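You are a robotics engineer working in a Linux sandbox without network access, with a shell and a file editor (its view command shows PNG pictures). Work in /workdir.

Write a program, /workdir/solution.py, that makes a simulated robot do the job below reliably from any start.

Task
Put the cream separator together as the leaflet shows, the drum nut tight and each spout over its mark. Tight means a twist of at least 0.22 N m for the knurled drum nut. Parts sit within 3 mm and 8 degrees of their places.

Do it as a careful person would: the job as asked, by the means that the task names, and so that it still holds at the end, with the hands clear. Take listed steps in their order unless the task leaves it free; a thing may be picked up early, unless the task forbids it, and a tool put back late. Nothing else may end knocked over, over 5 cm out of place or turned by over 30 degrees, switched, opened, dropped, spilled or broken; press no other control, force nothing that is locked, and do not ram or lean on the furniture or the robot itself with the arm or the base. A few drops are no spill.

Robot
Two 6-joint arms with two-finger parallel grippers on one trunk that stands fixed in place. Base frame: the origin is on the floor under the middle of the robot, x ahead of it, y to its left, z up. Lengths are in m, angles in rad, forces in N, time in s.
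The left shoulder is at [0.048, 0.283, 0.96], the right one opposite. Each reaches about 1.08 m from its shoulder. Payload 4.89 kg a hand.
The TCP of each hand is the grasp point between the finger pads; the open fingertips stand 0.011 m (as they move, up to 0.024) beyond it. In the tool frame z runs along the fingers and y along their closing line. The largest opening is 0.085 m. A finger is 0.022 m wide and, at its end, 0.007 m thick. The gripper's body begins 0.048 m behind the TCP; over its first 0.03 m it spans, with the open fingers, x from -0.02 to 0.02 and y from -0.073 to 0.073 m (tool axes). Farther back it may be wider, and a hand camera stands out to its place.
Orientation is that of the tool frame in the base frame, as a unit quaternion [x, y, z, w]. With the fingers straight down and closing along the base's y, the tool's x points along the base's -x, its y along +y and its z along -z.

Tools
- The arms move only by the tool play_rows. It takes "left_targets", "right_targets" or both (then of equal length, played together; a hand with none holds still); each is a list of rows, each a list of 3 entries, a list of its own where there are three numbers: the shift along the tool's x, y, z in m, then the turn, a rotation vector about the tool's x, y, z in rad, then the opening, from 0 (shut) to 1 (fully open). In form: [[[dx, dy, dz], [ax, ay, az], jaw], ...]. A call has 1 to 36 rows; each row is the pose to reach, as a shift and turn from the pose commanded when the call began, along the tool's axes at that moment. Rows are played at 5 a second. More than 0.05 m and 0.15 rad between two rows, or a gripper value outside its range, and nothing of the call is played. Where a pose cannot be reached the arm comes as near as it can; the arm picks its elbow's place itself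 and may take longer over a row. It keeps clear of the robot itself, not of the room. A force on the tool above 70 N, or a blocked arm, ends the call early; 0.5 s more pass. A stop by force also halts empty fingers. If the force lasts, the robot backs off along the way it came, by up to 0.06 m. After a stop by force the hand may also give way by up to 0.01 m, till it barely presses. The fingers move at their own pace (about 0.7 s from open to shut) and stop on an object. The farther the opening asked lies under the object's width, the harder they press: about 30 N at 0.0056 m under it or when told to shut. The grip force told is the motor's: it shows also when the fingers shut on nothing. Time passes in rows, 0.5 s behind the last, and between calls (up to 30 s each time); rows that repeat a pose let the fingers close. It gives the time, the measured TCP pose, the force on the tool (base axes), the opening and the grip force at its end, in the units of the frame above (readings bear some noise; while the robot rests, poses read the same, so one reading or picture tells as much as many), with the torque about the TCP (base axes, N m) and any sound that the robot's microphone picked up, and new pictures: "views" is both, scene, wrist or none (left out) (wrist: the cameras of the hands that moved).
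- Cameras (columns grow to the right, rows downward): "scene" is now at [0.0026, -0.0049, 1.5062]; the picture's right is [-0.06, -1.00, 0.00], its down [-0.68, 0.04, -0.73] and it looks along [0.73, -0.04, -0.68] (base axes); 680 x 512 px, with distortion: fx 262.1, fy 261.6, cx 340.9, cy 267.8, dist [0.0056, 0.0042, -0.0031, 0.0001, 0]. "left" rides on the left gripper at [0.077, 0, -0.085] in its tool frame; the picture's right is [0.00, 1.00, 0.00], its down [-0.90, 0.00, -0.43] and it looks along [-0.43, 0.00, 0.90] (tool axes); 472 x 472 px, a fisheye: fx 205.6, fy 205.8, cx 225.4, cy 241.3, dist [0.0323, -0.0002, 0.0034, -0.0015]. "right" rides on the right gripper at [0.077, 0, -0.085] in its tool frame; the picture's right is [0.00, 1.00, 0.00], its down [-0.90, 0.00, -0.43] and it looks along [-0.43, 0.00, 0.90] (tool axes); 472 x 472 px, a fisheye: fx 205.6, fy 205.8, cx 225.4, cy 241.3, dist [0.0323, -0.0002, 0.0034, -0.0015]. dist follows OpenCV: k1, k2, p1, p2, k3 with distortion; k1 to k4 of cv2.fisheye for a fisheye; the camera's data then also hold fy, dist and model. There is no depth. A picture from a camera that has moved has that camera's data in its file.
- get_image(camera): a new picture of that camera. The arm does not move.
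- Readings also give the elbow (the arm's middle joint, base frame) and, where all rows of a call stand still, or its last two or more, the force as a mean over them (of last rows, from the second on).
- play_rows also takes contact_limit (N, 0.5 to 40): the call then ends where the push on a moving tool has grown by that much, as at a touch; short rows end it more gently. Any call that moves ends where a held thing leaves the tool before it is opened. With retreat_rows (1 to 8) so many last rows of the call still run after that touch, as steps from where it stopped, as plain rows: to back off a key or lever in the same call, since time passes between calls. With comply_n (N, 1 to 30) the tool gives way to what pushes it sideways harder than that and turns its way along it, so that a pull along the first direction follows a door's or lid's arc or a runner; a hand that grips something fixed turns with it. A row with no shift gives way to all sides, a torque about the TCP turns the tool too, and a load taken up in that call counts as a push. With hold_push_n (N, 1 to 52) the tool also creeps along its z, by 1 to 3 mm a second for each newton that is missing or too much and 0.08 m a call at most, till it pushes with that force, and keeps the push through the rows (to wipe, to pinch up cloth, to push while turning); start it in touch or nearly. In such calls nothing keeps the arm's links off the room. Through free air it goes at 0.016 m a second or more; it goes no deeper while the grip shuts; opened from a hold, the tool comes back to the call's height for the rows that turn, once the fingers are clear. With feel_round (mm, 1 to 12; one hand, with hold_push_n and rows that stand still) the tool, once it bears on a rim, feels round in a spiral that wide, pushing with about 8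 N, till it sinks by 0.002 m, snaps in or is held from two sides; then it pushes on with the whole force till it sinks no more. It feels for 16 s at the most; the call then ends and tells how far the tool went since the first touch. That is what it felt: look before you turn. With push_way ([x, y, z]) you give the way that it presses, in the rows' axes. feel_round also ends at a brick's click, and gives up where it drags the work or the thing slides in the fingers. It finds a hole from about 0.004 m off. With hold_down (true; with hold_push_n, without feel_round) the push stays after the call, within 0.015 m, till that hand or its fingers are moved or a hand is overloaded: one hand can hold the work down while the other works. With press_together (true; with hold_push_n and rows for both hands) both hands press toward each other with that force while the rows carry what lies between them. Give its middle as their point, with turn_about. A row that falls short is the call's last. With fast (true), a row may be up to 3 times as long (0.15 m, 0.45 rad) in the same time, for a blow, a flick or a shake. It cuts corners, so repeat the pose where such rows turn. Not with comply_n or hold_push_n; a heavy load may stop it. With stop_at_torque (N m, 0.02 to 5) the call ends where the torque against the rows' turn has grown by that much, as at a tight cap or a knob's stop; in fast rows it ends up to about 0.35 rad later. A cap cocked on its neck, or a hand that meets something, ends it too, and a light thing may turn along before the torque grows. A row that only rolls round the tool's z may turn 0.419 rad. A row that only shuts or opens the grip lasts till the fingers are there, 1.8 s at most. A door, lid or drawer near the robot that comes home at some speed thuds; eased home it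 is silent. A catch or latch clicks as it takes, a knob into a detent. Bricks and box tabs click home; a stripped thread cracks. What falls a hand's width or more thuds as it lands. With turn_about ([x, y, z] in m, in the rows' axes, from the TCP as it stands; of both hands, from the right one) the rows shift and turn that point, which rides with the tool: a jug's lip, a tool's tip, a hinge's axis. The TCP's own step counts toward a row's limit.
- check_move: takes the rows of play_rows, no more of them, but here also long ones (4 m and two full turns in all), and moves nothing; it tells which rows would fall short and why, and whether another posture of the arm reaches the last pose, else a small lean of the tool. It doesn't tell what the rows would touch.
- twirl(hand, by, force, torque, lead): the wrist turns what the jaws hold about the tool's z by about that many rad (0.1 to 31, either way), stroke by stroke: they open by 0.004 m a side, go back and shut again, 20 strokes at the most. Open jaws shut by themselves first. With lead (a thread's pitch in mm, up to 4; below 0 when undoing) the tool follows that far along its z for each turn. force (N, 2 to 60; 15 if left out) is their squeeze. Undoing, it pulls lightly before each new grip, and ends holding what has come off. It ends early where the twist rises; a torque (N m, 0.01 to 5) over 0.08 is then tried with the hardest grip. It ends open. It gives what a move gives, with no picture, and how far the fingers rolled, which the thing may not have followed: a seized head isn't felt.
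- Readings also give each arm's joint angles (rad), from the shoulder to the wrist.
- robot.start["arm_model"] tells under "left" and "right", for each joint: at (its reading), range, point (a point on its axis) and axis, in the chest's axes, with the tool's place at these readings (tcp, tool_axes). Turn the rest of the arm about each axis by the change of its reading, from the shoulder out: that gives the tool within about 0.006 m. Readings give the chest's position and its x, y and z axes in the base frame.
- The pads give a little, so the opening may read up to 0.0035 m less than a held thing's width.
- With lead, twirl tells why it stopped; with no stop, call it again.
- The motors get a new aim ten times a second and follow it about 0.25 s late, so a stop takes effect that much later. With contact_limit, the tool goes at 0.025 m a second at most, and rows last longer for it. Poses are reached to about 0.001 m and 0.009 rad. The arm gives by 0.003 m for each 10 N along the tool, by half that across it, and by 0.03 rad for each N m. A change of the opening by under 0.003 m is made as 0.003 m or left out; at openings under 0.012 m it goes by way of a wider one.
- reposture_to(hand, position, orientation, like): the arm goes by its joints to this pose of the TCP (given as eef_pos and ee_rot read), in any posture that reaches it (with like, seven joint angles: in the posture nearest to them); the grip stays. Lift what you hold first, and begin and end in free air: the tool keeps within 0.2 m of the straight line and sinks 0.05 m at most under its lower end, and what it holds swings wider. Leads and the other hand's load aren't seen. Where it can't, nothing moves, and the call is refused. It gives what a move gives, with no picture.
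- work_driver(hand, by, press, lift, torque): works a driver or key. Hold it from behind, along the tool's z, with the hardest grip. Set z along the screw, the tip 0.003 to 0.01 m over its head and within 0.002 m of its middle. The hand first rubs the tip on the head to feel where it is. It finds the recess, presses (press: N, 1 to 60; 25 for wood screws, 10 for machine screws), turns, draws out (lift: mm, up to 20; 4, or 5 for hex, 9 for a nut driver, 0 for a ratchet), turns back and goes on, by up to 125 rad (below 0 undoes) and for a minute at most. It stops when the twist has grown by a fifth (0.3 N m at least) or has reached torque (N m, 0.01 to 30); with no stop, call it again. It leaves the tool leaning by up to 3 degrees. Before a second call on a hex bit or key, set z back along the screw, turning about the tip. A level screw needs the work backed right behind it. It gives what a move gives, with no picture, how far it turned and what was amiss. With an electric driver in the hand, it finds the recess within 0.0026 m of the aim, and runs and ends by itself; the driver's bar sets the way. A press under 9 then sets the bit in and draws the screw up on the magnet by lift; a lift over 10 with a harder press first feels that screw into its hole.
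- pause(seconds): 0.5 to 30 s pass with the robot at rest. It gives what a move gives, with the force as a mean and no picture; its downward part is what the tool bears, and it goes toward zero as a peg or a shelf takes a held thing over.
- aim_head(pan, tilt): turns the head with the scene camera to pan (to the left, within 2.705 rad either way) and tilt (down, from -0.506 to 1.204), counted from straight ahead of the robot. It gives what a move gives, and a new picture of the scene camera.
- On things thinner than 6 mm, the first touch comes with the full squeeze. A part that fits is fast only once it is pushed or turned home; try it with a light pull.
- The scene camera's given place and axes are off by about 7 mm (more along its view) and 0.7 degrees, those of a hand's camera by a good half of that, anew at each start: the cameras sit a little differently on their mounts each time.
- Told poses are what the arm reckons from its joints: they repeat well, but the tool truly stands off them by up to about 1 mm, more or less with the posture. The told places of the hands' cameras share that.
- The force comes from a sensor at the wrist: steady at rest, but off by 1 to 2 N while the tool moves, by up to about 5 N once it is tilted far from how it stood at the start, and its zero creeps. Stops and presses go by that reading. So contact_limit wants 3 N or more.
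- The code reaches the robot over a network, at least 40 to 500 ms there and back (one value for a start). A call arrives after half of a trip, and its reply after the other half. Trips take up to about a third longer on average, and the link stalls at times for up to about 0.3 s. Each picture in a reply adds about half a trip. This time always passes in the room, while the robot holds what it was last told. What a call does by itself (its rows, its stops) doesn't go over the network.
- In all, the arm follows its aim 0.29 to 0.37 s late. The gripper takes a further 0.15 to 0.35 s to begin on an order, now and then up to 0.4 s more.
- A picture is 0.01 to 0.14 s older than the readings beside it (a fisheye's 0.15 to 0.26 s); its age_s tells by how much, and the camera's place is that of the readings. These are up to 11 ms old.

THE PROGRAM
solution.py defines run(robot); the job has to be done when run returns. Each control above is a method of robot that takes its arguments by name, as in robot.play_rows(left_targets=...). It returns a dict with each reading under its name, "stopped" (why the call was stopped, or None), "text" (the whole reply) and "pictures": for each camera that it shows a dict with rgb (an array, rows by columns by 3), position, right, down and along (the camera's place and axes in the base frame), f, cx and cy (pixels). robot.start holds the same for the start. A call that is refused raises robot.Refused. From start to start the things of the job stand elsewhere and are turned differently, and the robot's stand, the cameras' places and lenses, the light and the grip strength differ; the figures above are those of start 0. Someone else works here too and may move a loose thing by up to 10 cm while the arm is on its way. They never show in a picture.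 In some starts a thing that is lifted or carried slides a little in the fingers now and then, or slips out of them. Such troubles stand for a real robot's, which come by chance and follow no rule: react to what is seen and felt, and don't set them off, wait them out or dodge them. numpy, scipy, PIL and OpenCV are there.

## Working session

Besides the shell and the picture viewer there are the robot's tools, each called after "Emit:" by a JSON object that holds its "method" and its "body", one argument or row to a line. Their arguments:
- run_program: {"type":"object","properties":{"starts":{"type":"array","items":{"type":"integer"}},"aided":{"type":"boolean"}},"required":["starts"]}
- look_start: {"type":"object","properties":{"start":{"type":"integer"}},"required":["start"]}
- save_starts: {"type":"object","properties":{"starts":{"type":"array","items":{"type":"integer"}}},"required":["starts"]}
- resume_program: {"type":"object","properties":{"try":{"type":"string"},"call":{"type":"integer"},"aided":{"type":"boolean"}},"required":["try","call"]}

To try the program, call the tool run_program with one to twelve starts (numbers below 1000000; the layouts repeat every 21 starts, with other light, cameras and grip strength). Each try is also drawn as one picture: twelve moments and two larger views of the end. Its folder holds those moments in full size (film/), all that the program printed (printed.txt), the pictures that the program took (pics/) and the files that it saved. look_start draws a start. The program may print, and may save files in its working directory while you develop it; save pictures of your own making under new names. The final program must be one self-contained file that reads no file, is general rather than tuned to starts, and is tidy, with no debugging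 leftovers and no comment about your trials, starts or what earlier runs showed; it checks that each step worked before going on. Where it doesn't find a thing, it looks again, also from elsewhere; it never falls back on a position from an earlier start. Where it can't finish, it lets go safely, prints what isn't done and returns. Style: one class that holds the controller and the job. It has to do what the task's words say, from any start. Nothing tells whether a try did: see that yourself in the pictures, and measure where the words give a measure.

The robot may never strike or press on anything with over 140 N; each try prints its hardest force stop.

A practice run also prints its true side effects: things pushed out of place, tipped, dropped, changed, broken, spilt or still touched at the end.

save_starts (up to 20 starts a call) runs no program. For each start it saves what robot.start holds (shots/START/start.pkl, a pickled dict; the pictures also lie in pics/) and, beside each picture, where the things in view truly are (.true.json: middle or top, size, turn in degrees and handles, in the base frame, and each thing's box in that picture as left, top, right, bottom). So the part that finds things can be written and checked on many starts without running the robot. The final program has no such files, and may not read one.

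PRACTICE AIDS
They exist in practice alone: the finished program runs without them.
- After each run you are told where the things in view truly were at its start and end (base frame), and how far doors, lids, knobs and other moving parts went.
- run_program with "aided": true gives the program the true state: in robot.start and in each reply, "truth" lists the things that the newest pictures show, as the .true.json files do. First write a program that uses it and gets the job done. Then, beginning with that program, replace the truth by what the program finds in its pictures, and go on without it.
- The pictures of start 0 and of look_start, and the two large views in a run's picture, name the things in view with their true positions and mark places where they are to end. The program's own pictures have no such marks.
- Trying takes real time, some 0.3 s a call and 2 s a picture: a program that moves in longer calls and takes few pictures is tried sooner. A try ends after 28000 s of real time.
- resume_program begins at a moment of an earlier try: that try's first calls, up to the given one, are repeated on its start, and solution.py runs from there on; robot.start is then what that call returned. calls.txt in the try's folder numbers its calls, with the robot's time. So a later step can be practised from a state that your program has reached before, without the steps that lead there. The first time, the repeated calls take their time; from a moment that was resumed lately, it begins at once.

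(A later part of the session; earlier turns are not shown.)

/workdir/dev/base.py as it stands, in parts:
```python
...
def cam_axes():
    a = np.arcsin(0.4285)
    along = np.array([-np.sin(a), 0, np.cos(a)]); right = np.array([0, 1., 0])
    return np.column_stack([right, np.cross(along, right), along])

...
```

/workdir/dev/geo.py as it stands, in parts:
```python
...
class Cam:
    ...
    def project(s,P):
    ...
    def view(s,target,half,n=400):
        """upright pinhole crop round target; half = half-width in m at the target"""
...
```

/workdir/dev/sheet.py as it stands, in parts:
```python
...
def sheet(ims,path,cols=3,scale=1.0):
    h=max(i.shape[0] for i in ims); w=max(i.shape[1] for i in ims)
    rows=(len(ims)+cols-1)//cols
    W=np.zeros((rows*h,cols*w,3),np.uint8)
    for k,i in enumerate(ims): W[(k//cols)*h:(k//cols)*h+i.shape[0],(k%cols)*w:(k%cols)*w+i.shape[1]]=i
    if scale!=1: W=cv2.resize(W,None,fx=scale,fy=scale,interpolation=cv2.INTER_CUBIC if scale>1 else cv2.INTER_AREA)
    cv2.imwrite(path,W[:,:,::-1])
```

View /workdir/pics/a.png

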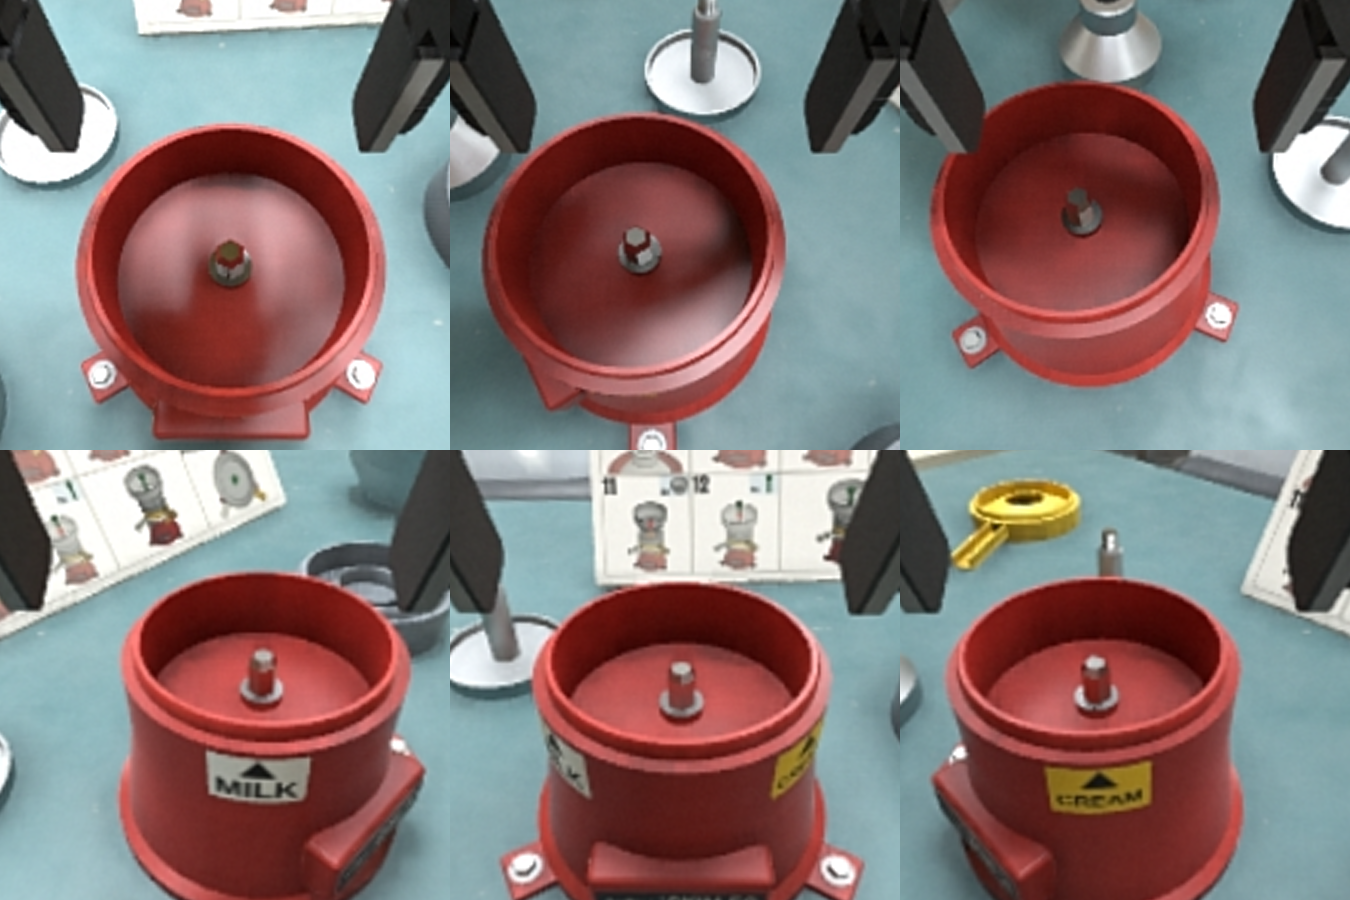

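View /workdir/pics/b0.png

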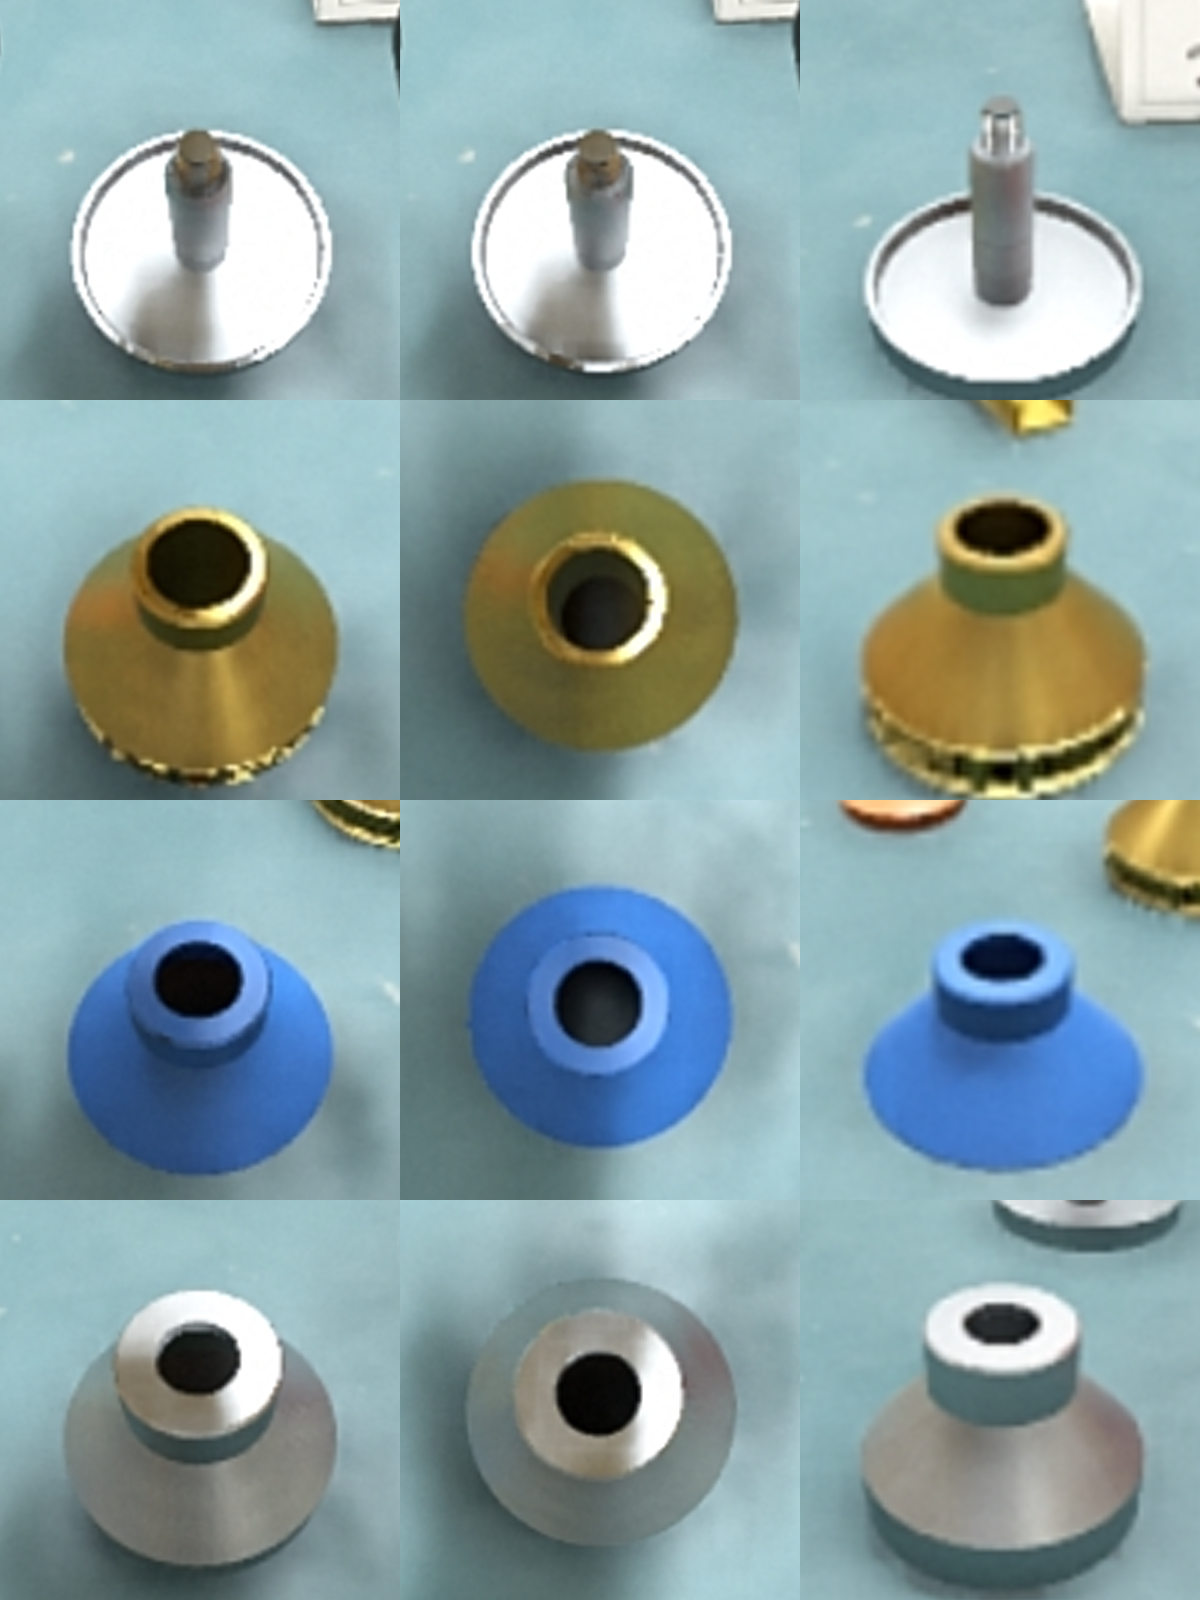

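View /workdir/pics/b1.png

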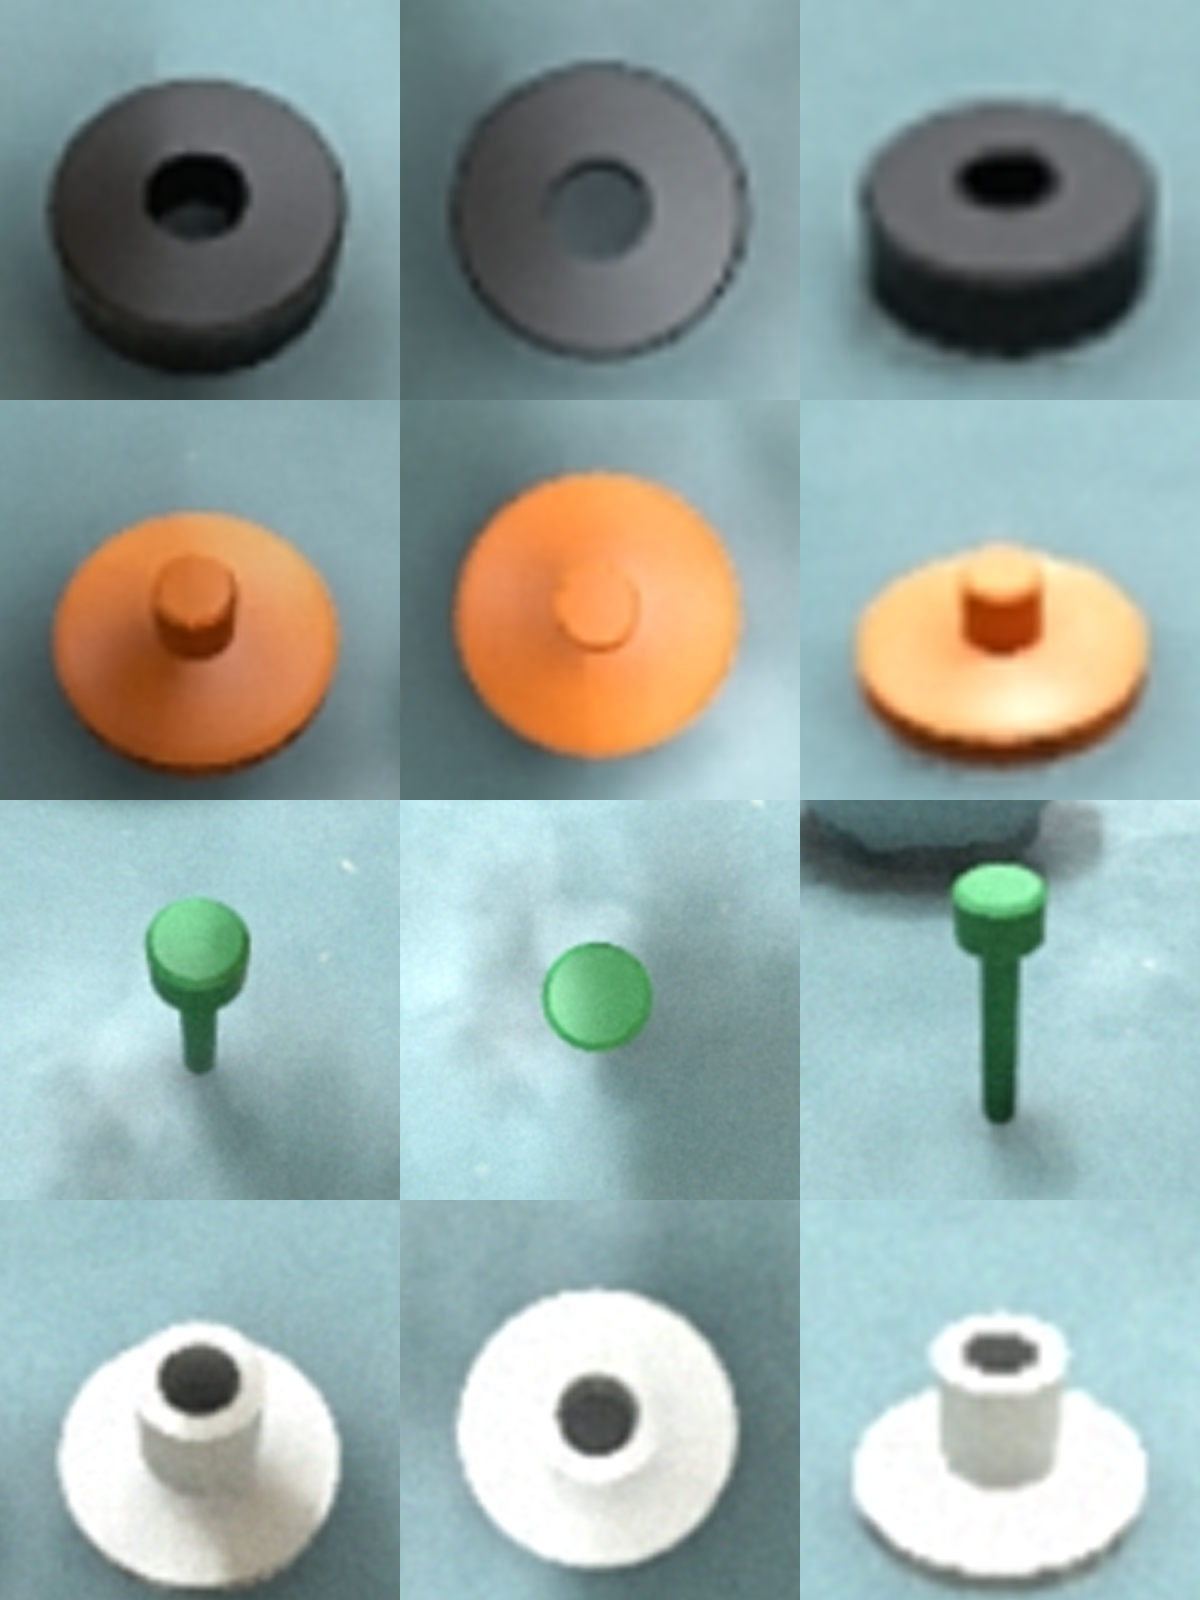

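View /workdir/pics/b2.png

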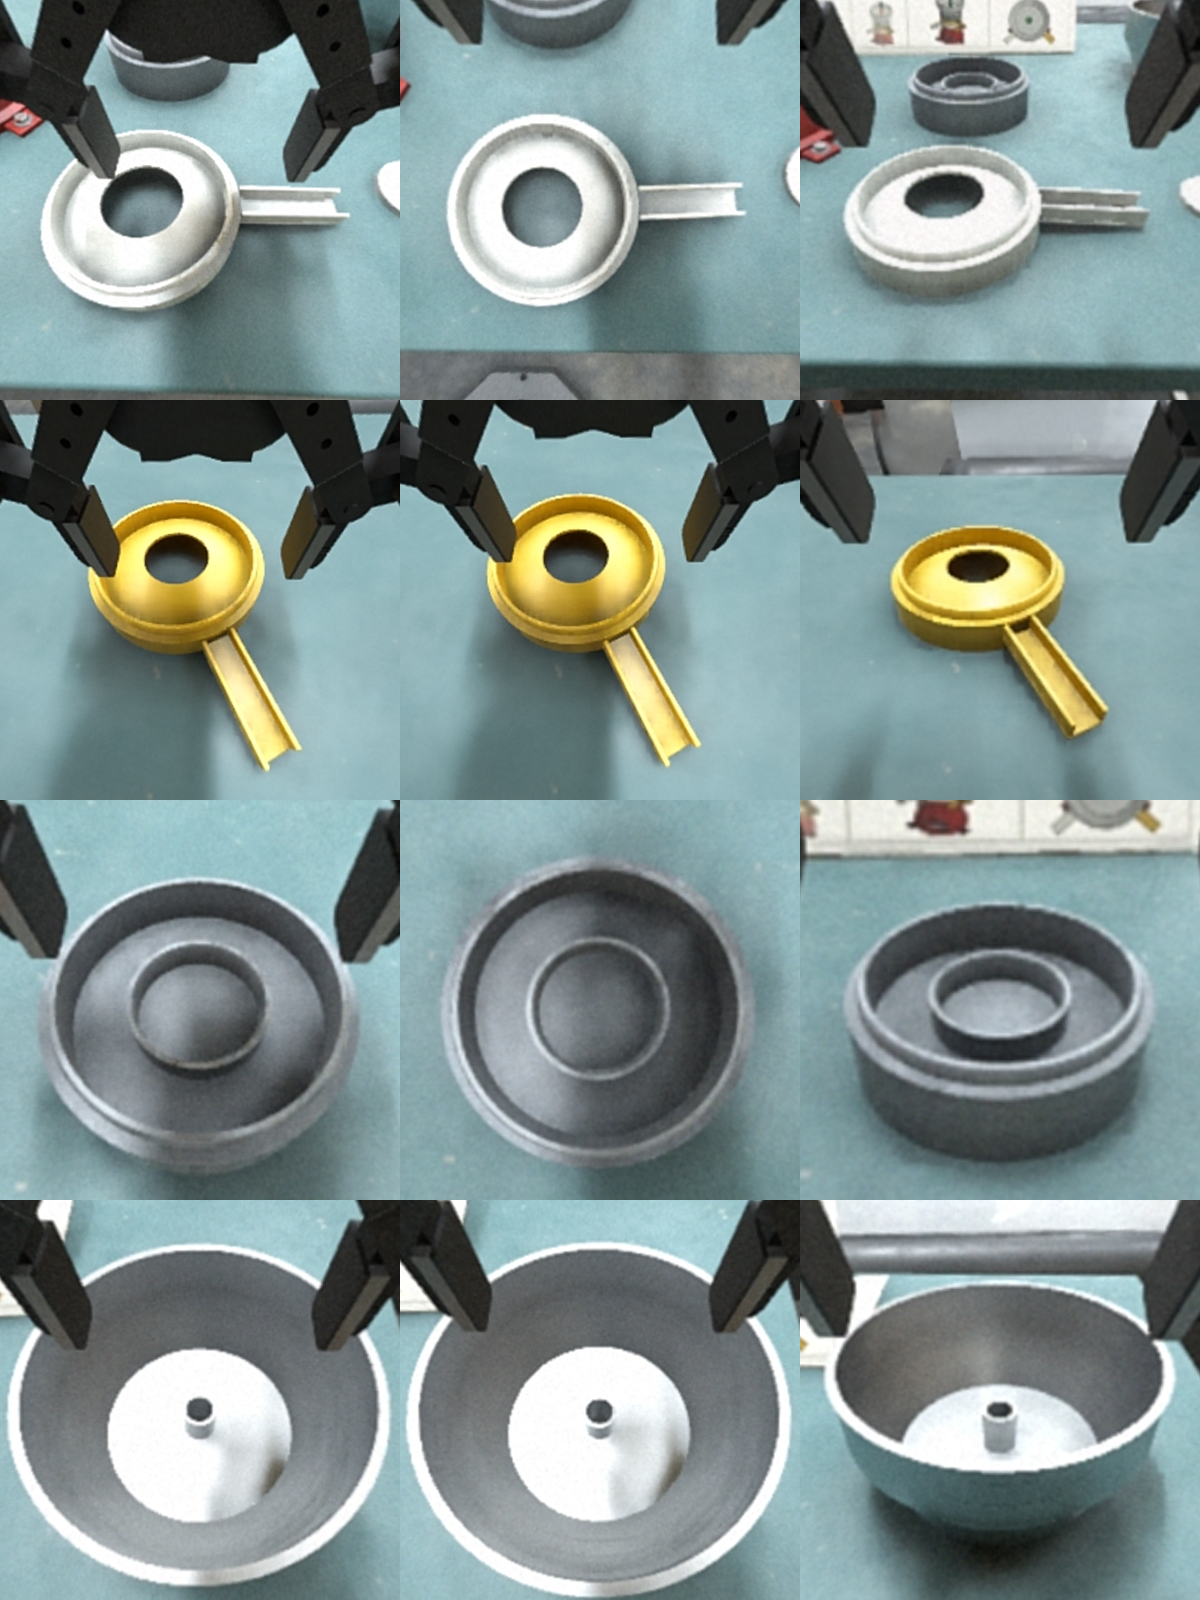

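```bash
cd /workdir; python3 -c "
import sys; sys.path.insert(0,'dev')
from geo import *
from base import *
np.set_printoptions(precision=4,suppress=True,linewidth=200)
S=pickle.load(open('runs/004_start0/shots.pkl','rb'))
for i,s in enumerate(S):
    c=Cam(s); 
    print(i,s['hand'],s['tag'],s['tcp'],np.degrees(np.arccos(-s['R'][2,2])).round(1), s['R'].T@(c.p-s['tcp']), Rot.from_matrix(cam_axes().T@s['R'].T@c.R).as_rotvec()) if i<14 or 'cream' in s['tag'] or 'supply' in s['tag'] or 'bottom' in s['tag'] else 0
for i in range(0,20,4):
    s=pickle.load(open(f'shots/{i}/start.pkl','rb'))
    for h in ('left','right'):
        c=Cam(s['pictures'][h]); R=Rot.from_quat(s[h+'_ee_rot']).as_matrix()
        print(i,h,R.T@(c.p-s[h+'_eef_pos']), Rot.from_matrix(cam_axes().T@R.T@c.R).as_rotvec(), s['pictures'][h]['dist'])
"; tail -3 runs/004_start0/calls.txt
```

```text
0 left housing [0.82   0.0034 0.8994] 0.5 [ 0.0771 -0.0003 -0.0851] [-0.0005 -0.0005 -0.0002]
1 left housing [0.8199 0.0033 0.9001] 0.1 [ 0.0773 -0.0003 -0.0847] [-0.0004  0.0009  0.0003]
2 left housing [0.82   0.0032 0.9   ] 0.1 [ 0.0774  0.0004 -0.0846] [-0.003   0.0003  0.0001]
3 left housing [0.8201 0.003  0.9794] 0.1 [ 0.0773  0.0005 -0.0848] [-0.0027  0.0001  0.0003]
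4 left housing [0.82   0.0026 0.98  ] 0.3 [ 0.0765 -0.0004 -0.0852] [-0.0014 -0.0014 -0.0011]
5 left housing [0.8199 0.003  0.9002] 0.3 [ 0.0761  0.0002 -0.0847] [-0.0028 -0.001  -0.0002]
6 left housing [0.8196 0.0035 0.9005] 0.3 [ 0.0765 -0.0006 -0.085 ] [-0.0012 -0.0019 -0.0005]
7 left housing [0.8205 0.0026 0.9994] 0.2 [ 0.0767 -0.0008 -0.0849] [-0.0009  0.0009  0.0011]
8 left housing_side [0.7615 0.0629 0.9186] 23.1 [ 0.0763 -0.0007 -0.0845] [-0.0001 -0.0003  0.0004]
9 left housing_side [0.7365 0.0024 0.917 ] 23.1 [ 0.077  -0.0008 -0.0847] [-0.0024  0.0012 -0.0004]
10 left housing_side [ 0.7616 -0.0564  0.9173] 23.4 [ 0.0773 -0.0003 -0.0852] [-0.0006  0.0019  0.0016]
11 left drum bottom [0.9283 0.1319 0.8579] 0.0 [ 0.0772 -0.0007 -0.0849] [-0.002   0.0004 -0.0004]
12 left drum bottom [0.9304 0.1316 0.8581] 0.5 [ 0.0772 -0.0006 -0.0846] [-0.0019  0.     -0.0006]
13 left drum bottom [0.8476 0.1314 0.8854] 26.0 [ 0.0769 -0.0007 -0.085 ] [-0.0017  0.0004 -0.0004]
23 left cream spout [0.9707 0.3413 0.8093] 0.3 [ 0.0771 -0.0008 -0.0842] [-0.0011 -0.0002 -0.0001]
24 left cream spout [0.9781 0.3414 0.8156] 0.3 [ 0.077  -0.0008 -0.085 ] [-0.0012  0.0016  0.0008]
25 left cream spout [0.8899 0.3417 0.8608] 26.2 [ 0.077  -0.0003 -0.0848] [-0.0025 -0.0005 -0.0001]
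46 right supply tank [ 0.9615 -0.4668  0.8624] 0.4 [ 0.0779 -0.0006 -0.0844] [ 0.0005 -0.0015  0.0003]
47 right supply tank [ 0.9744 -0.4661  0.8612] 0.4 [ 0.0785 -0.0005 -0.0849] [ 0.0003 -0.0017  0.    ]
48 right supply tank [ 0.8806 -0.4665  0.8875] 26.1 [ 0.0782 -0.0006 -0.0852] [-0.0012  0.0007  0.0012]
0 left [ 0.0772 -0.0011 -0.0847] [-0.002   0.0012  0.0006] [ 0.0323 -0.0002  0.0034 -0.0015]
0 right [ 0.0781 -0.001  -0.0847] [-0.0004  0.0014  0.0006] [ 0.0323 -0.0002  0.0034 -0.0015]
4 left [ 0.0771 -0.0001 -0.0849] [-0.0035 -0.0003  0.0004] [ 0.0323 -0.0002  0.0034 -0.0015]
4 right [ 0.0778  0.0001 -0.0846] [-0.0036  0.0003 -0.0011] [ 0.0323 -0.0002  0.0034 -0.0015]
8 left [ 0.0767  0.0004 -0.0848] [-0.0019  0.0005  0.0014] [ 0.0323 -0.0002  0.0034 -0.0015]
8 right [ 0.0762  0.0012 -0.0844] [-0.0018  0.0001  0.0003] [ 0.0323 -0.0002  0.0034 -0.0015]
12 left [ 0.077  -0.0004 -0.0848] [-0.001  -0.0003  0.0005] [ 0.0323 -0.0002  0.0034 -0.0015]
12 right [ 0.0777 -0.0005 -0.0847] [-0.0008  0.0001  0.0009] [ 0.0323 -0.0002  0.0034 -0.0015]
16 left [ 0.0771 -0.0003 -0.0848] [-0.0031  0.0013 -0.0015] [ 0.0323 -0.0002  0.0034 -0.0015]
16 right [ 0.0778  0.     -0.0848] [-0.0026 -0.     -0.0015] [ 0.0323 -0.0002  0.0034 -0.0015]
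163 223.1 s get_image
164 224.7 s play_rows
165 226.7 s play_rows
```

```bash
cd /workdir; cat > dev/fit.py <<'EOF'
import numpy as np, cv2
from geo import *
from scipy.optimize import least_squares
def circle(c,r,z,n=72):
    a=np.arange(n)*2*np.pi/n
    return np.column_stack([c[0]+r*np.cos(a),c[1]+r*np.sin(a),np.full(n,z)]), np.column_stack([-np.sin(a),np.cos(a),0*a])
def edges(cam,P,T,reach=2.5):
    if not hasattr(cam,'img'): cam.img=cv2.GaussianBlur(cam.rgb.astype(np.float32),(0,0),0.6)
    uv=cam.project(P); t=cam.project(P+1e-4*T)-uv; t/=np.linalg.norm(t,axis=1,keepdims=True); nn=np.column_stack([t[:,1],-t[:,0]])
    s=np.arange(-reach-0.5,reach+0.51,0.125)
    prof=0
    for o in (-1,0,1):
        q=(uv[:,None]+s[None,:,None]*nn[:,None]+o*t[:,None]).astype(np.float32)
        prof=prof+cv2.remap(cam.img,q[...,0],q[...,1],cv2.INTER_CUBIC)/3
    g=np.linalg.norm(prof[:,8:]-prof[:,:-8],axis=2); s=s[4:-4]
    pk=np.zeros_like(g,bool); pk[:,1:-1]=(g[:,1:-1]>=g[:,2:])&(g[:,1:-1]>g[:,:-2])
    sc=g*pk*np.exp(-0.5*(s/reach*1.3)**2)
    k=sc.argmax(1); st=(g*pk)[np.arange(len(k)),k]
    return uv+s[k][:,None]*nn,nn,st
def overlay(cam,target,half,circs,n=450):
    im,proj=cam.view(target,half,n); im=im.copy()
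    for c,r,z in circs:
        for q in proj(circle(c,r,z,48)[0]): cv2.circle(im,(int(q[0]*16),int(q[1]*16)),14,(255,0,255) ,-1,cv2.LINE_AA,4)
    return im
EOF
python3 -c "
import sys; sys.path.insert(0,'dev')
from fit import *; from sheet import *
np.set_printoptions(precision=4,suppress=True,linewidth=200)
S=pickle.load(open('runs/004_start0/shots.pkl','rb'))
# triangulate spindle top from hand-read crop pixels
obs={0:(230,250),1:(636-450,237),2:(1077-900,196),8:(263,657-450),9:(681-450,667-450),10:(1095-900,663-450)}
def tri(obs):
    A=np.zeros((3,3));b=np.zeros(3)
    for i,uv in obs.items():
        c=Cam(S[i]); im,proj=c.view([0.82,0.003,0.81],0.11,450)
        r=least_squares(lambda x:proj(np.array([x[0],x[1],0.81]))-uv,[0.82,0]).x
        d=np.array([*r,0.81])-c.p; d/=np.linalg.norm(d); M=np.eye(3)-np.outer(d,d); A+=M;b+=M@c.p
    return np.linalg.solve(A,b)
p=tri(obs); print(p)
print(tri({0:(230,265),1:(640-450,252),2:(1081-900,215),8:(262,690-450),9:(681-450,702-450),10:(1096-900,698-450)}))
sheet([overlay(Cam(S[i]),[0.82,0.003,0.81],0.11,[(p,0.054,0.84),(p,0.062,0.832)]) for i in obs],'pics/a.png',3)
"
```

```text
[ 0.7989 -0.0002  0.8306]
[ 0.7987 -0.0004  0.8108]
```

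View /workdir/pics/a.png

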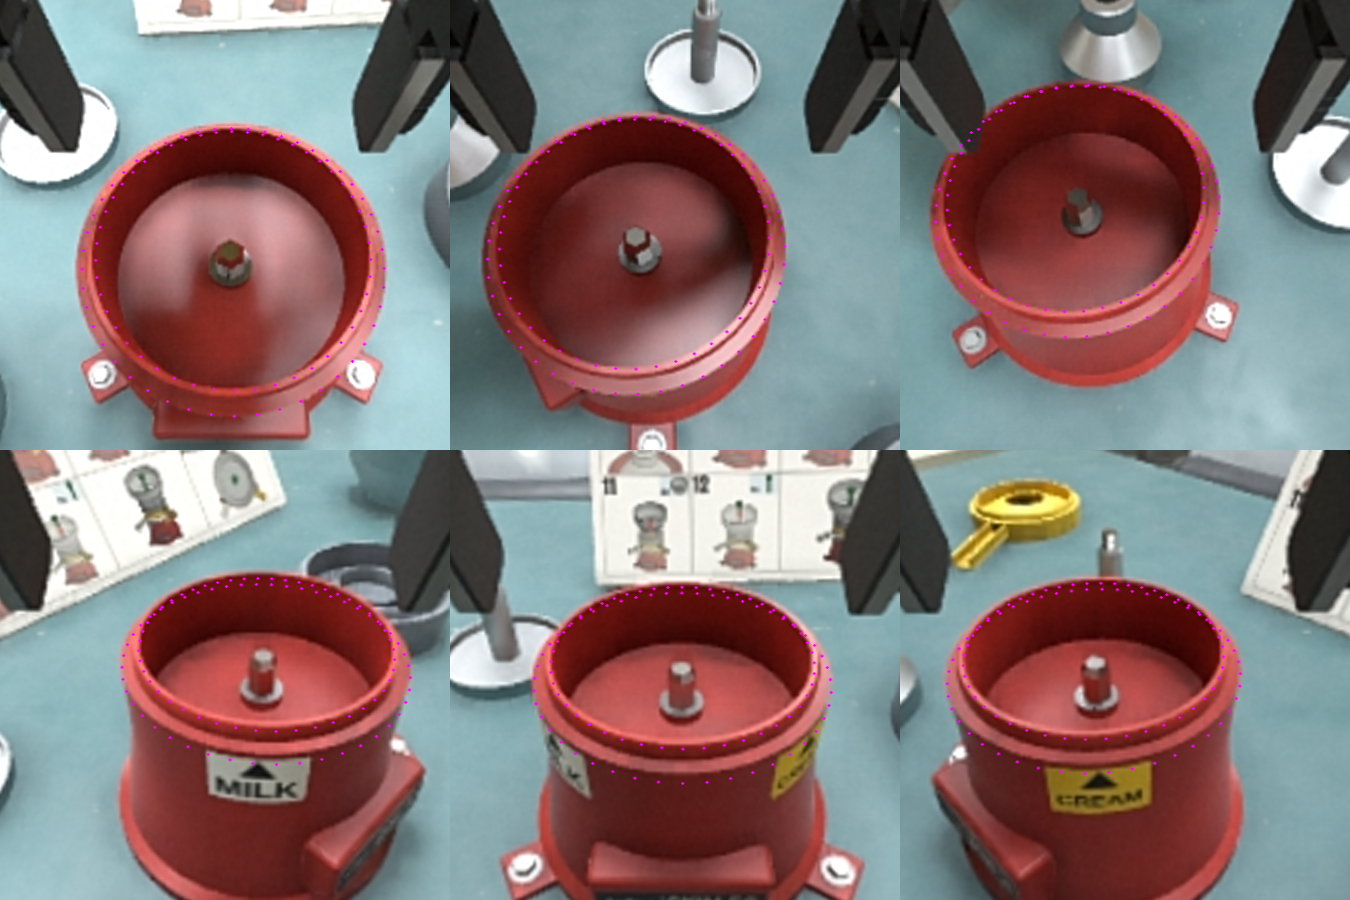

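```bash
cd /workdir; cat > dev/cal0.py <<'EOF'
import sys; sys.path.insert(0,'dev')
from fit import *; from sheet import *
np.set_printoptions(precision=4,suppress=True,linewidth=200)
S=pickle.load(open('runs/004_start0/shots.pkl','rb'))
out={}
for h in ('left','right'):
    V=[s for s in S if s['hand']==h and s['tag'].startswith('housing')]
    x=np.array([0,0,0,0,0,0,0.799,0,0.0535,0.841])
    for reach in (4,3,2,1.5,1.5):
        E=[]
        for s in V:
            c=Cam(s,x[:6]); P,T=circle(x[6:8],x[8],x[9],120); E.append(edges(c,P,T,reach))
        def res(x,per=False):
            r=[]
            for s,(q,nn,st) in zip(V,E):
                P,T=circle(x[6:8],x[8],x[9],120)
                r.append(((Cam(s,x[:6]).project(P)-q)*nn).sum(1)*(st>8))
            if per: return r
            return np.concatenate(r+[x[:3]/0.003*0.3,x[3:6]/0.005*0.3])
        o=least_squares(res,x,loss='cauchy',f_scale=0.4,x_scale=0.001); x=o.x
    print(h,x,np.median(abs(o.fun)))
    for s,(q,nn,st) in zip(V,E):
        c=Cam(s,x[:6])
        f=lambda y:((c.project(circle(y,x[8],y[2],120)[0])-q)*nn).sum(1)*(st>8)
        o=least_squares(f,[x[6],x[7],x[9]],loss='cauchy',f_scale=0.4,x_scale=0.001)
        print('   ',(o.x-[x[6],x[7],x[9]])*1000,np.median(abs(o.fun)))
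    out[h]=x[:6]
pickle.dump(out,open('dev/cal0.pkl','wb'))
EOF
python3 dev/cal0.py
```

```text
left [-0.0019 -0.0002  0.0039  0.0009  0.0047  0.0205  0.7995 -0.0001  0.0528  0.8408] 0.21599070872346704
    [ 0.1026  0.1252 -0.0601] 0.12029629677785383
    [0.0408 0.1078 0.0251] 0.13301252342608402
    [ 0.1137 -0.0024  0.1435] 0.14562544941305502
    [-0.09   -0.5519  0.0139] 0.09536531746026203
    [ 0.0343 -0.0878 -0.1841] 0.08391259297700915
    [-0.0628 -0.0552 -0.1505] 0.07509954745215255
    [-0.028  -0.0309 -0.4215] 0.10926061462716914
    [-0.0265 -0.1063 -0.1821] 0.11164022255359937
    [-0.9946  0.994   1.1717] 0.2262823057224166
    [-0.8306 -0.0965  0.4655] 0.24073953276150617
    [-0.6208 -0.6861  0.9512] 0.15952387618051267
right [-0.001   0.0035 -0.0012 -0.0005  0.0007 -0.0001  0.7987 -0.0007  0.0528  0.8479] 0.1254709600173376
    [ 0.0213  0.0284 -0.0492] 0.11514078092797986
    [-0.0052 -0.0384 -0.0487] 0.09331453854932113
    [ 0.1552 -0.0669  0.4074] 0.09643649622211975
    [ 0.0026 -0.0216  0.4434] 0.08892831358827566
    [-0.0837 -0.1738 -0.3748] 0.0789233190858103
    [0.0169 0.0439 0.2555] 0.10463496318987067
    [ 0.1545 -0.0379 -0.3291] 0.09468646807223682
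    [-0.1244 -0.0139 -0.1939] 0.11083351400922936
```

```bash
cd /workdir; cat > dev/cal1.py <<'EOF'
import sys; sys.path.insert(0,'dev')
from fit import *; from sheet import *
import json
np.set_printoptions(precision=4,suppress=True,linewidth=200)
S=pickle.load(open('runs/004_start0/shots.pkl','rb'))
T={t['name']:t for t in json.load(open('shots/0/pics/000_scene.true.json'))['things']}
def centre(n):
    c=np.array(T[n]['centre'][:2])
    if 'spout' in n:
        a=np.radians(T[n]['yaw']); c=c+0.036*np.array([-np.sin(a),np.cos(a)])
    return c
circ=[('housing',0.0528,0.104,0),('drum hood',0.021,0.060,1),('drum hood',0.0105,0.060,1),('parting cone',0.0105,0.036,1),('knurled drum nut',0.0175,0.014,1),('disc stack',0.0105,0.048,1),('supply tank',0.0845,0.082,1),('tap holder',0.006,0.032,1),('tank tap',0.0125,0.089,1),('milk spout',0.025,0.026,0),('cream spout',0.022,0.026,0),('float chamber',0.053,0.041,1)]
names=sorted(set(c[0] for c in circ))
xy0=np.array([centre(n) if n in T else [0.799,0] for n in names])
x=np.concatenate([np.zeros(12),xy0.ravel(),np.array([[c[1],c[2]] for c in circ]).ravel()]); x0=x.copy()
N=len(names)
sig=np.concatenate([[0.003]*3,[0.005]*3,[0.003]*3,[0.005]*3,np.array([[0.0005]*2 if n in T else [1,1] for n in names]).ravel(),np.array([[0.01,0.0004 if c[3] else 0.02] for c in circ]).ravel()])
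obs=[(s,k) for s in S for k,c in enumerate(circ) if s['tag'].startswith(c[0])]
def pts(x,k):
    i=names.index(circ[k][0]); r,z=x[12+2*N+2*k:][:2]
    return circle(x[12+2*i:][:2],r,0.74+z,60)
def cam(x,s): return Cam(s,x[:6] if s['hand']=='left' else x[6:12])
for reach in (5,4,3,2,1.5,1.5):
    E=[edges(cam(x,s),*pts(x,k),reach) for s,k in obs]
    def res(x):
        return np.concatenate([((cam(x,s).project(pts(x,k)[0])-q)*nn).sum(1)*(st>8) for (s,k),(q,nn,st) in zip(obs,E)]+[(x-x0)/sig*0.5])
    o=least_squares(res,x,loss='soft_l1',f_scale=0.3,x_scale=0.001,max_nfev=8); x=o.x
print(x[:6],x[6:12],np.median(abs(o.fun)))
for i,n in enumerate(names): print(n,x[12+2*i:][:2],(x-x0)[12+2*i:][:2]*1000)
for k,c in enumerate(circ): print(c,x[12+2*N+2*k:][:2]*1000)
for (s,k),(q,nn,st) in zip(obs,E):
    c=cam(x,s); P=pts(x,k)[0]
    o=least_squares(lambda y:((c.project(P+[y[0],y[1],0])-q)*nn).sum(1)*(st>8),[0,0],loss='cauchy',f_scale=0.4,x_scale=0.001)
    print(s['hand'][0],circ[k][0][:8],(o.x*1000).round(1),end=' | ')
pickle.dump({'left':x[:6],'right':x[6:12],'xy':{n:x[12+2*i:][:2] for i,n in enumerate(names)}},open('dev/cal0.pkl','wb'))
EOF
time python3 dev/cal1.py
```

```text
[-0.0032  0.0015 -0.0036 -0.0041  0.0116  0.0003] [-0.0013  0.0025 -0.0016 -0.0047  0.0027 -0.0052] 0.2304911725643937
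cream spout [1.0031 0.3578] [-0.0147 -0.5067]
disc stack [0.7578 0.3099] [-1.1656 -1.1427]
drum hood [0.7305 0.1699] [-0.5295 -1.0986]
float chamber [ 0.8535 -0.1974] [-1.5309 -0.3842]
housing [ 0.7989 -0.0007] [-0.0889 -0.7034]
knurled drum nut [0.803  0.5269] [-1.0107 -1.1416]
milk spout [ 0.6689 -0.1958] [-1.2294 -0.7439]
parting cone [0.6515 0.378 ] [-1.5477 -0.9974]
supply tank [ 0.9587 -0.4664] [-2.2978 -0.3668]
tank tap [ 0.7298 -0.5072] [-0.2397 -0.2331]
tap holder [ 0.6936 -0.3908] [-1.4155 -0.7631]
('housing', 0.0528, 0.104, 0) [ 53.2818 106.9291]
('drum hood', 0.021, 0.06, 1) [20.7793 59.0053]
('drum hood', 0.0105, 0.06, 1) [10.3492 59.6428]
('parting cone', 0.0105, 0.036, 1) [10.3519 35.9395]
('knurled drum nut', 0.0175, 0.014, 1) [18.1725 13.1724]
('disc stack', 0.0105, 0.048, 1) [10.4291 47.4536]
('supply tank', 0.0845, 0.082, 1) [80.3079 82.0084]
('tap holder', 0.006, 0.032, 1) [ 6.5714 31.918 ]
('tank tap', 0.0125, 0.089, 1) [11.548  89.6885]
('milk spout', 0.025, 0.026, 0) [25.3805 25.8925]
('cream spout', 0.022, 0.026, 0) [22.7172 24.3551]
('float chamber', 0.053, 0.041, 1) [53.1888 40.9041]
l housing [0.3 0.1] | l housing [0.3 0.1] | l housing [ 0.7 -0. ] | l housing [ 0.5 -0.3] | l housing [ 0.3 -0.1] | l housing [0.5 0.3] | l housing [0.2 0.3] | l housing [ 0.5 -0.2] | l housing [-0.   0.1] | l housing [-0.2  0.1] | l housing [-0.1 -0.1] | l disc sta [-0.1 -0.1] | l disc sta [0.1 0.1] | l disc sta [0.2 0. ] | l parting  [ 0.2 -0.1] | l parting  [-0.1  0.1] | l parting  [-0.3 -0.1] | l drum hoo [-0.3  0.3] | l drum hoo [0.  0.1] | l drum hoo [0.3 0.1] | l drum hoo [-0.1 -0.3] | l drum hoo [0.2 0.2] | l drum hoo [0.  0.1] | l cream sp [-0.5  0.1] | l cream sp [ 0.4 -0. ] | l cream sp [0.3 0. ] | l knurled  [-0.1 -0.1] | l knurled  [0.1 0.1] | l knurled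  [ 0.  -0.2] | r housing [-0.3 -0. ] | r housing [-0.3 -0. ] | r housing [-0.3 -0. ] | r housing [-0.5  0.2] | r housing [-0.3 -0.4] | r housing [-0.4 -0.2] | r housing [-0.2 -0.1] | r housing [-0.2 -0.1] | r milk spo [-0.1 -0.1] | r milk spo [0.  0.1] | r milk spo [0.5 0. ] | r float ch [-0.2  0. ] | r float ch [ 0.1 -0. ] | r float ch [ 0.2 -0.1] | r supply t [0.3 0. ] | r supply t [-0.5 -0.2] | r supply t [-0.1  0. ] | r tank tap [0. 0.] | r tank tap [-0.1  0.1] | r tank tap [-0.  0.] | r tap hold [ 0. -0.] | r tap hold [-0.  0.] | r tap hold [-0.1 -0. ] | 
real	0m9.307s
user	0m12.166s
sys	0m0.151s
```

```bash
cd /workdir; cat > dev/heat.py <<'EOF'
import sys; sys.path.insert(0,'dev')
from fit import *; from sheet import *
import json
def heat(cams,c,z0,rmax,zmax,px=5):
    r=np.arange(1,rmax*4)/4000; z=np.arange(-8,zmax*4)/4000
    acc=np.zeros((len(z),len(r)))
    a=np.arange(48)*2*np.pi/48
    for cam in cams:
        img=cv2.GaussianBlur(np.log(cam.rgb.astype(np.float32)+25),(0,0),0.6)
        gx=cv2.Sobel(img,cv2.CV_32F,1,0); gy=cv2.Sobel(img,cv2.CV_32F,0,1)
        for t in a:
            P=np.stack(np.broadcast_arrays(c[0]+r[None]*np.cos(t),c[1]+r[None]*np.sin(t),z0+z[:,None]),-1)
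            uv=cam.project(P); d=cam.project(P+1e-4*np.array([-np.sin(t),np.cos(t),0]))-uv; d/=np.linalg.norm(d,axis=-1,keepdims=True)
            uv=uv.astype(np.float32)
            X=cv2.remap(gx,uv[...,0],uv[...,1],cv2.INTER_CUBIC); Y=cv2.remap(gy,uv[...,0],uv[...,1],cv2.INTER_CUBIC)
            g=np.linalg.norm(X*d[...,1:2]-Y*d[...,0:1],axis=-1)-np.linalg.norm(X*d[...,0:1]+Y*d[...,1:2],axis=-1)
            acc+=np.sqrt(np.clip(g,0,2))
    from scipy.ndimage import maximum_filter
    acc/=acc.max()
    pk=np.argwhere((acc==maximum_filter(acc,(9,7)))&(acc>0.45))
    pk=sorted([(round(r[j]*1000,1),round(z[i]*1000,1),round(acc[i,j],2)) for i,j in pk],key=lambda v:-v[2])[:14]
    im=cv2.applyColorMap((acc[::-1]**2*255).astype(np.uint8),cv2.COLORMAP_INFERNO)[:,:,::-1].copy()
    im[(len(z)-9)%40::40,:]//=2; im[(len(z)-9)%40::40,:]+=60; im[:,39::40]//=2; im[:,39::40]+=60
    return im,[tuple(float(v) for v in p) for p in pk]
if __name__=='__main__':
    S=pickle.load(open('runs/004_start0/shots.pkl','rb')); C=pickle.load(open('dev/cal0.pkl','rb'))
    T={t['name']:t for t in json.load(open('shots/0/pics/000_scene.true.json'))['things']}
    ims=[]
    for n in ['housing']+list(T):
        cams=[Cam(s,C[s['hand']]) for s in S if s['tag'].startswith(n)]
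        c=C['xy'].get(n) if n in C['xy'] else np.array(T[n]['centre'][:2])-0.001
        im,pk=heat(cams,c,0.74,95 if n in('housing','supply tank') else int(T[n]['size'][0]*500)+4,115 if n=='housing' else int(T[n]['size'][2]*1000)+4)
        print(n,pk)
        W=np.zeros((480,380,3),np.uint8); W[-im.shape[0]:,:im.shape[1]]=im; cv2.putText(W,n,(5,15),0,0.5,(255,255,255)); ims.append(W)
    sheet(ims,'pics/a.png',5)
EOF
time python3 dev/heat.py
```

```text
housing [(53.2, 107.0, 1.0), (4.0, 95.0, 0.96), (62.0, 99.8, 0.89), (52.5, 72.2, 0.82), (57.0, 101.2, 0.81), (55.2, 66.8, 0.77), (10.2, 76.5, 0.77), (57.8, 106.5, 0.71), (6.2, 91.0, 0.65), (76.5, 4.8, 0.6), (76.2, 7.8, 0.59), (76.0, 10.5, 0.59), (74.8, 21.0, 0.59), (6.5, 77.0, 0.58)]
drum bottom [(46.2, 13.5, 1.0), (45.2, 8.8, 0.96), (45.8, 0.5, 0.85), (42.2, 6.5, 0.85), (47.2, 3.5, 0.83), (47.8, 5.2, 0.83), (4.5, 78.0, 0.67), (9.0, 2.5, 0.62), (43.8, 17.8, 0.59), (8.8, 63.5, 0.56), (5.5, 76.2, 0.56), (10.2, 57.8, 0.53), (2.0, 74.0, 0.53), (10.5, 52.2, 0.51)]
disc stack [(10.2, 46.2, 1.0), (10.2, 46.5, 1.0), (10.5, 46.5, 1.0), (10.2, 46.8, 1.0), (10.5, 46.8, 1.0), (10.2, 47.0, 1.0), (10.5, 47.0, 1.0), (10.2, 47.2, 1.0), (10.5, 47.2, 1.0), (10.2, 47.5, 1.0), (10.5, 47.5, 1.0), (10.0, 47.8, 1.0), (10.2, 47.8, 1.0), (10.5, 47.8, 1.0)]
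parting cone [(10.0, 34.2, 1.0), (10.2, 34.2, 1.0), (9.8, 34.5, 1.0), (10.0, 34.5, 1.0), (10.2, 34.5, 1.0), (9.8, 34.8, 1.0), (10.0, 34.8, 1.0), (10.2, 34.8, 1.0), (10.5, 34.8, 1.0), (9.8, 35.0, 1.0), (10.0, 35.0, 1.0), (10.2, 35.0, 1.0), (10.5, 35.0, 1.0), (9.5, 35.2, 1.0)]
drum hood [(9.8, 58.0, 1.0), (10.0, 58.0, 1.0), (10.2, 58.0, 1.0), (9.8, 58.2, 1.0), (10.0, 58.2, 1.0), (10.2, 58.2, 1.0), (10.5, 58.2, 1.0), (9.5, 58.5, 1.0), (9.8, 58.5, 1.0), (10.0, 58.5, 1.0), (10.2, 58.5, 1.0), (10.5, 58.5, 1.0), (9.5, 58.8, 1.0), (9.8, 58.8, 1.0)]
milk spout [(25.0, 25.5, 1.0), (62.0, 23.0, 0.85), (53.0, 28.5, 0.68), (53.0, 13.0, 0.67), (47.0, 18.8, 0.58), (55.0, 26.5, 0.58), (51.8, 32.8, 0.58), (50.2, 15.8, 0.55), (62.8, 6.8, 0.53), (52.0, 23.5, 0.53), (56.5, 21.5, 0.52), (64.8, 4.8, 0.51), (57.0, 17.2, 0.51), (62.8, 12.8, 0.5)]
cream spout [(22.2, 23.5, 1.0), (22.5, 24.0, 1.0), (22.8, 24.2, 1.0), (23.0, 24.8, 1.0), (62.8, 20.5, 0.88), (53.5, 26.0, 0.88), (55.5, 24.5, 0.83), (52.2, 13.2, 0.78), (54.2, 9.8, 0.77), (57.8, 22.2, 0.75), (49.2, 14.8, 0.74), (48.8, 16.5, 0.74), (62.8, 1.2, 0.66), (58.8, 6.0, 0.66)]
float chamber [(53.0, 41.0, 1.0), (53.5, 38.8, 0.98), (26.5, 29.2, 0.95), (29.2, 31.5, 0.79), (27.2, 14.0, 0.77), (28.5, 14.0, 0.77), (25.8, 15.8, 0.77), (29.0, 16.0, 0.77), (53.0, 18.2, 0.77), (52.2, 20.0, 0.77), (29.2, 19.0, 0.74), (25.2, 18.8, 0.7), (55.5, 31.5, 0.69), (62.0, 33.2, 0.68)]
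milk float [(24.5, 8.0, 1.0), (25.5, 4.5, 0.93), (7.2, 12.0, 0.77), (6.2, 22.8, 0.65), (7.5, 17.0, 0.49)]
supply tank [(7.2, 39.2, 1.0), (7.2, 39.5, 1.0), (7.2, 39.8, 1.0), (80.5, 81.5, 0.87), (59.2, 15.8, 0.82), (85.5, 80.2, 0.76), (9.0, 12.2, 0.54), (0.2, 57.0, 0.46), (5.2, 32.5, 0.45)]
tank tap [(11.8, 89.8, 1.0), (13.0, 87.2, 0.99), (13.8, 75.8, 0.84), (5.8, 1.8, 0.61), (11.5, 81.0, 0.46)]
knurled drum nut [(18.5, 12.8, 1.0), (6.2, 15.5, 0.98), (19.0, 4.8, 0.79), (17.0, -2.0, 0.63), (5.5, 4.5, 0.52), (3.0, 9.5, 0.5)]
tap holder [(6.2, 31.0, 1.0), (6.5, 31.0, 1.0), (6.0, 31.2, 1.0), (6.2, 31.2, 1.0), (6.5, 31.2, 1.0), (6.8, 31.2, 1.0), (7.0, 31.2, 1.0), (6.0, 31.5, 1.0), (6.2, 31.5, 1.0), (6.5, 31.5, 1.0), (6.8, 31.5, 1.0), (7.0, 31.5, 1.0), (5.8, 31.8, 1.0), (6.0, 31.8, 1.0)]
real	0m55.103s
user	0m55.452s
sys	0m2.551s
```

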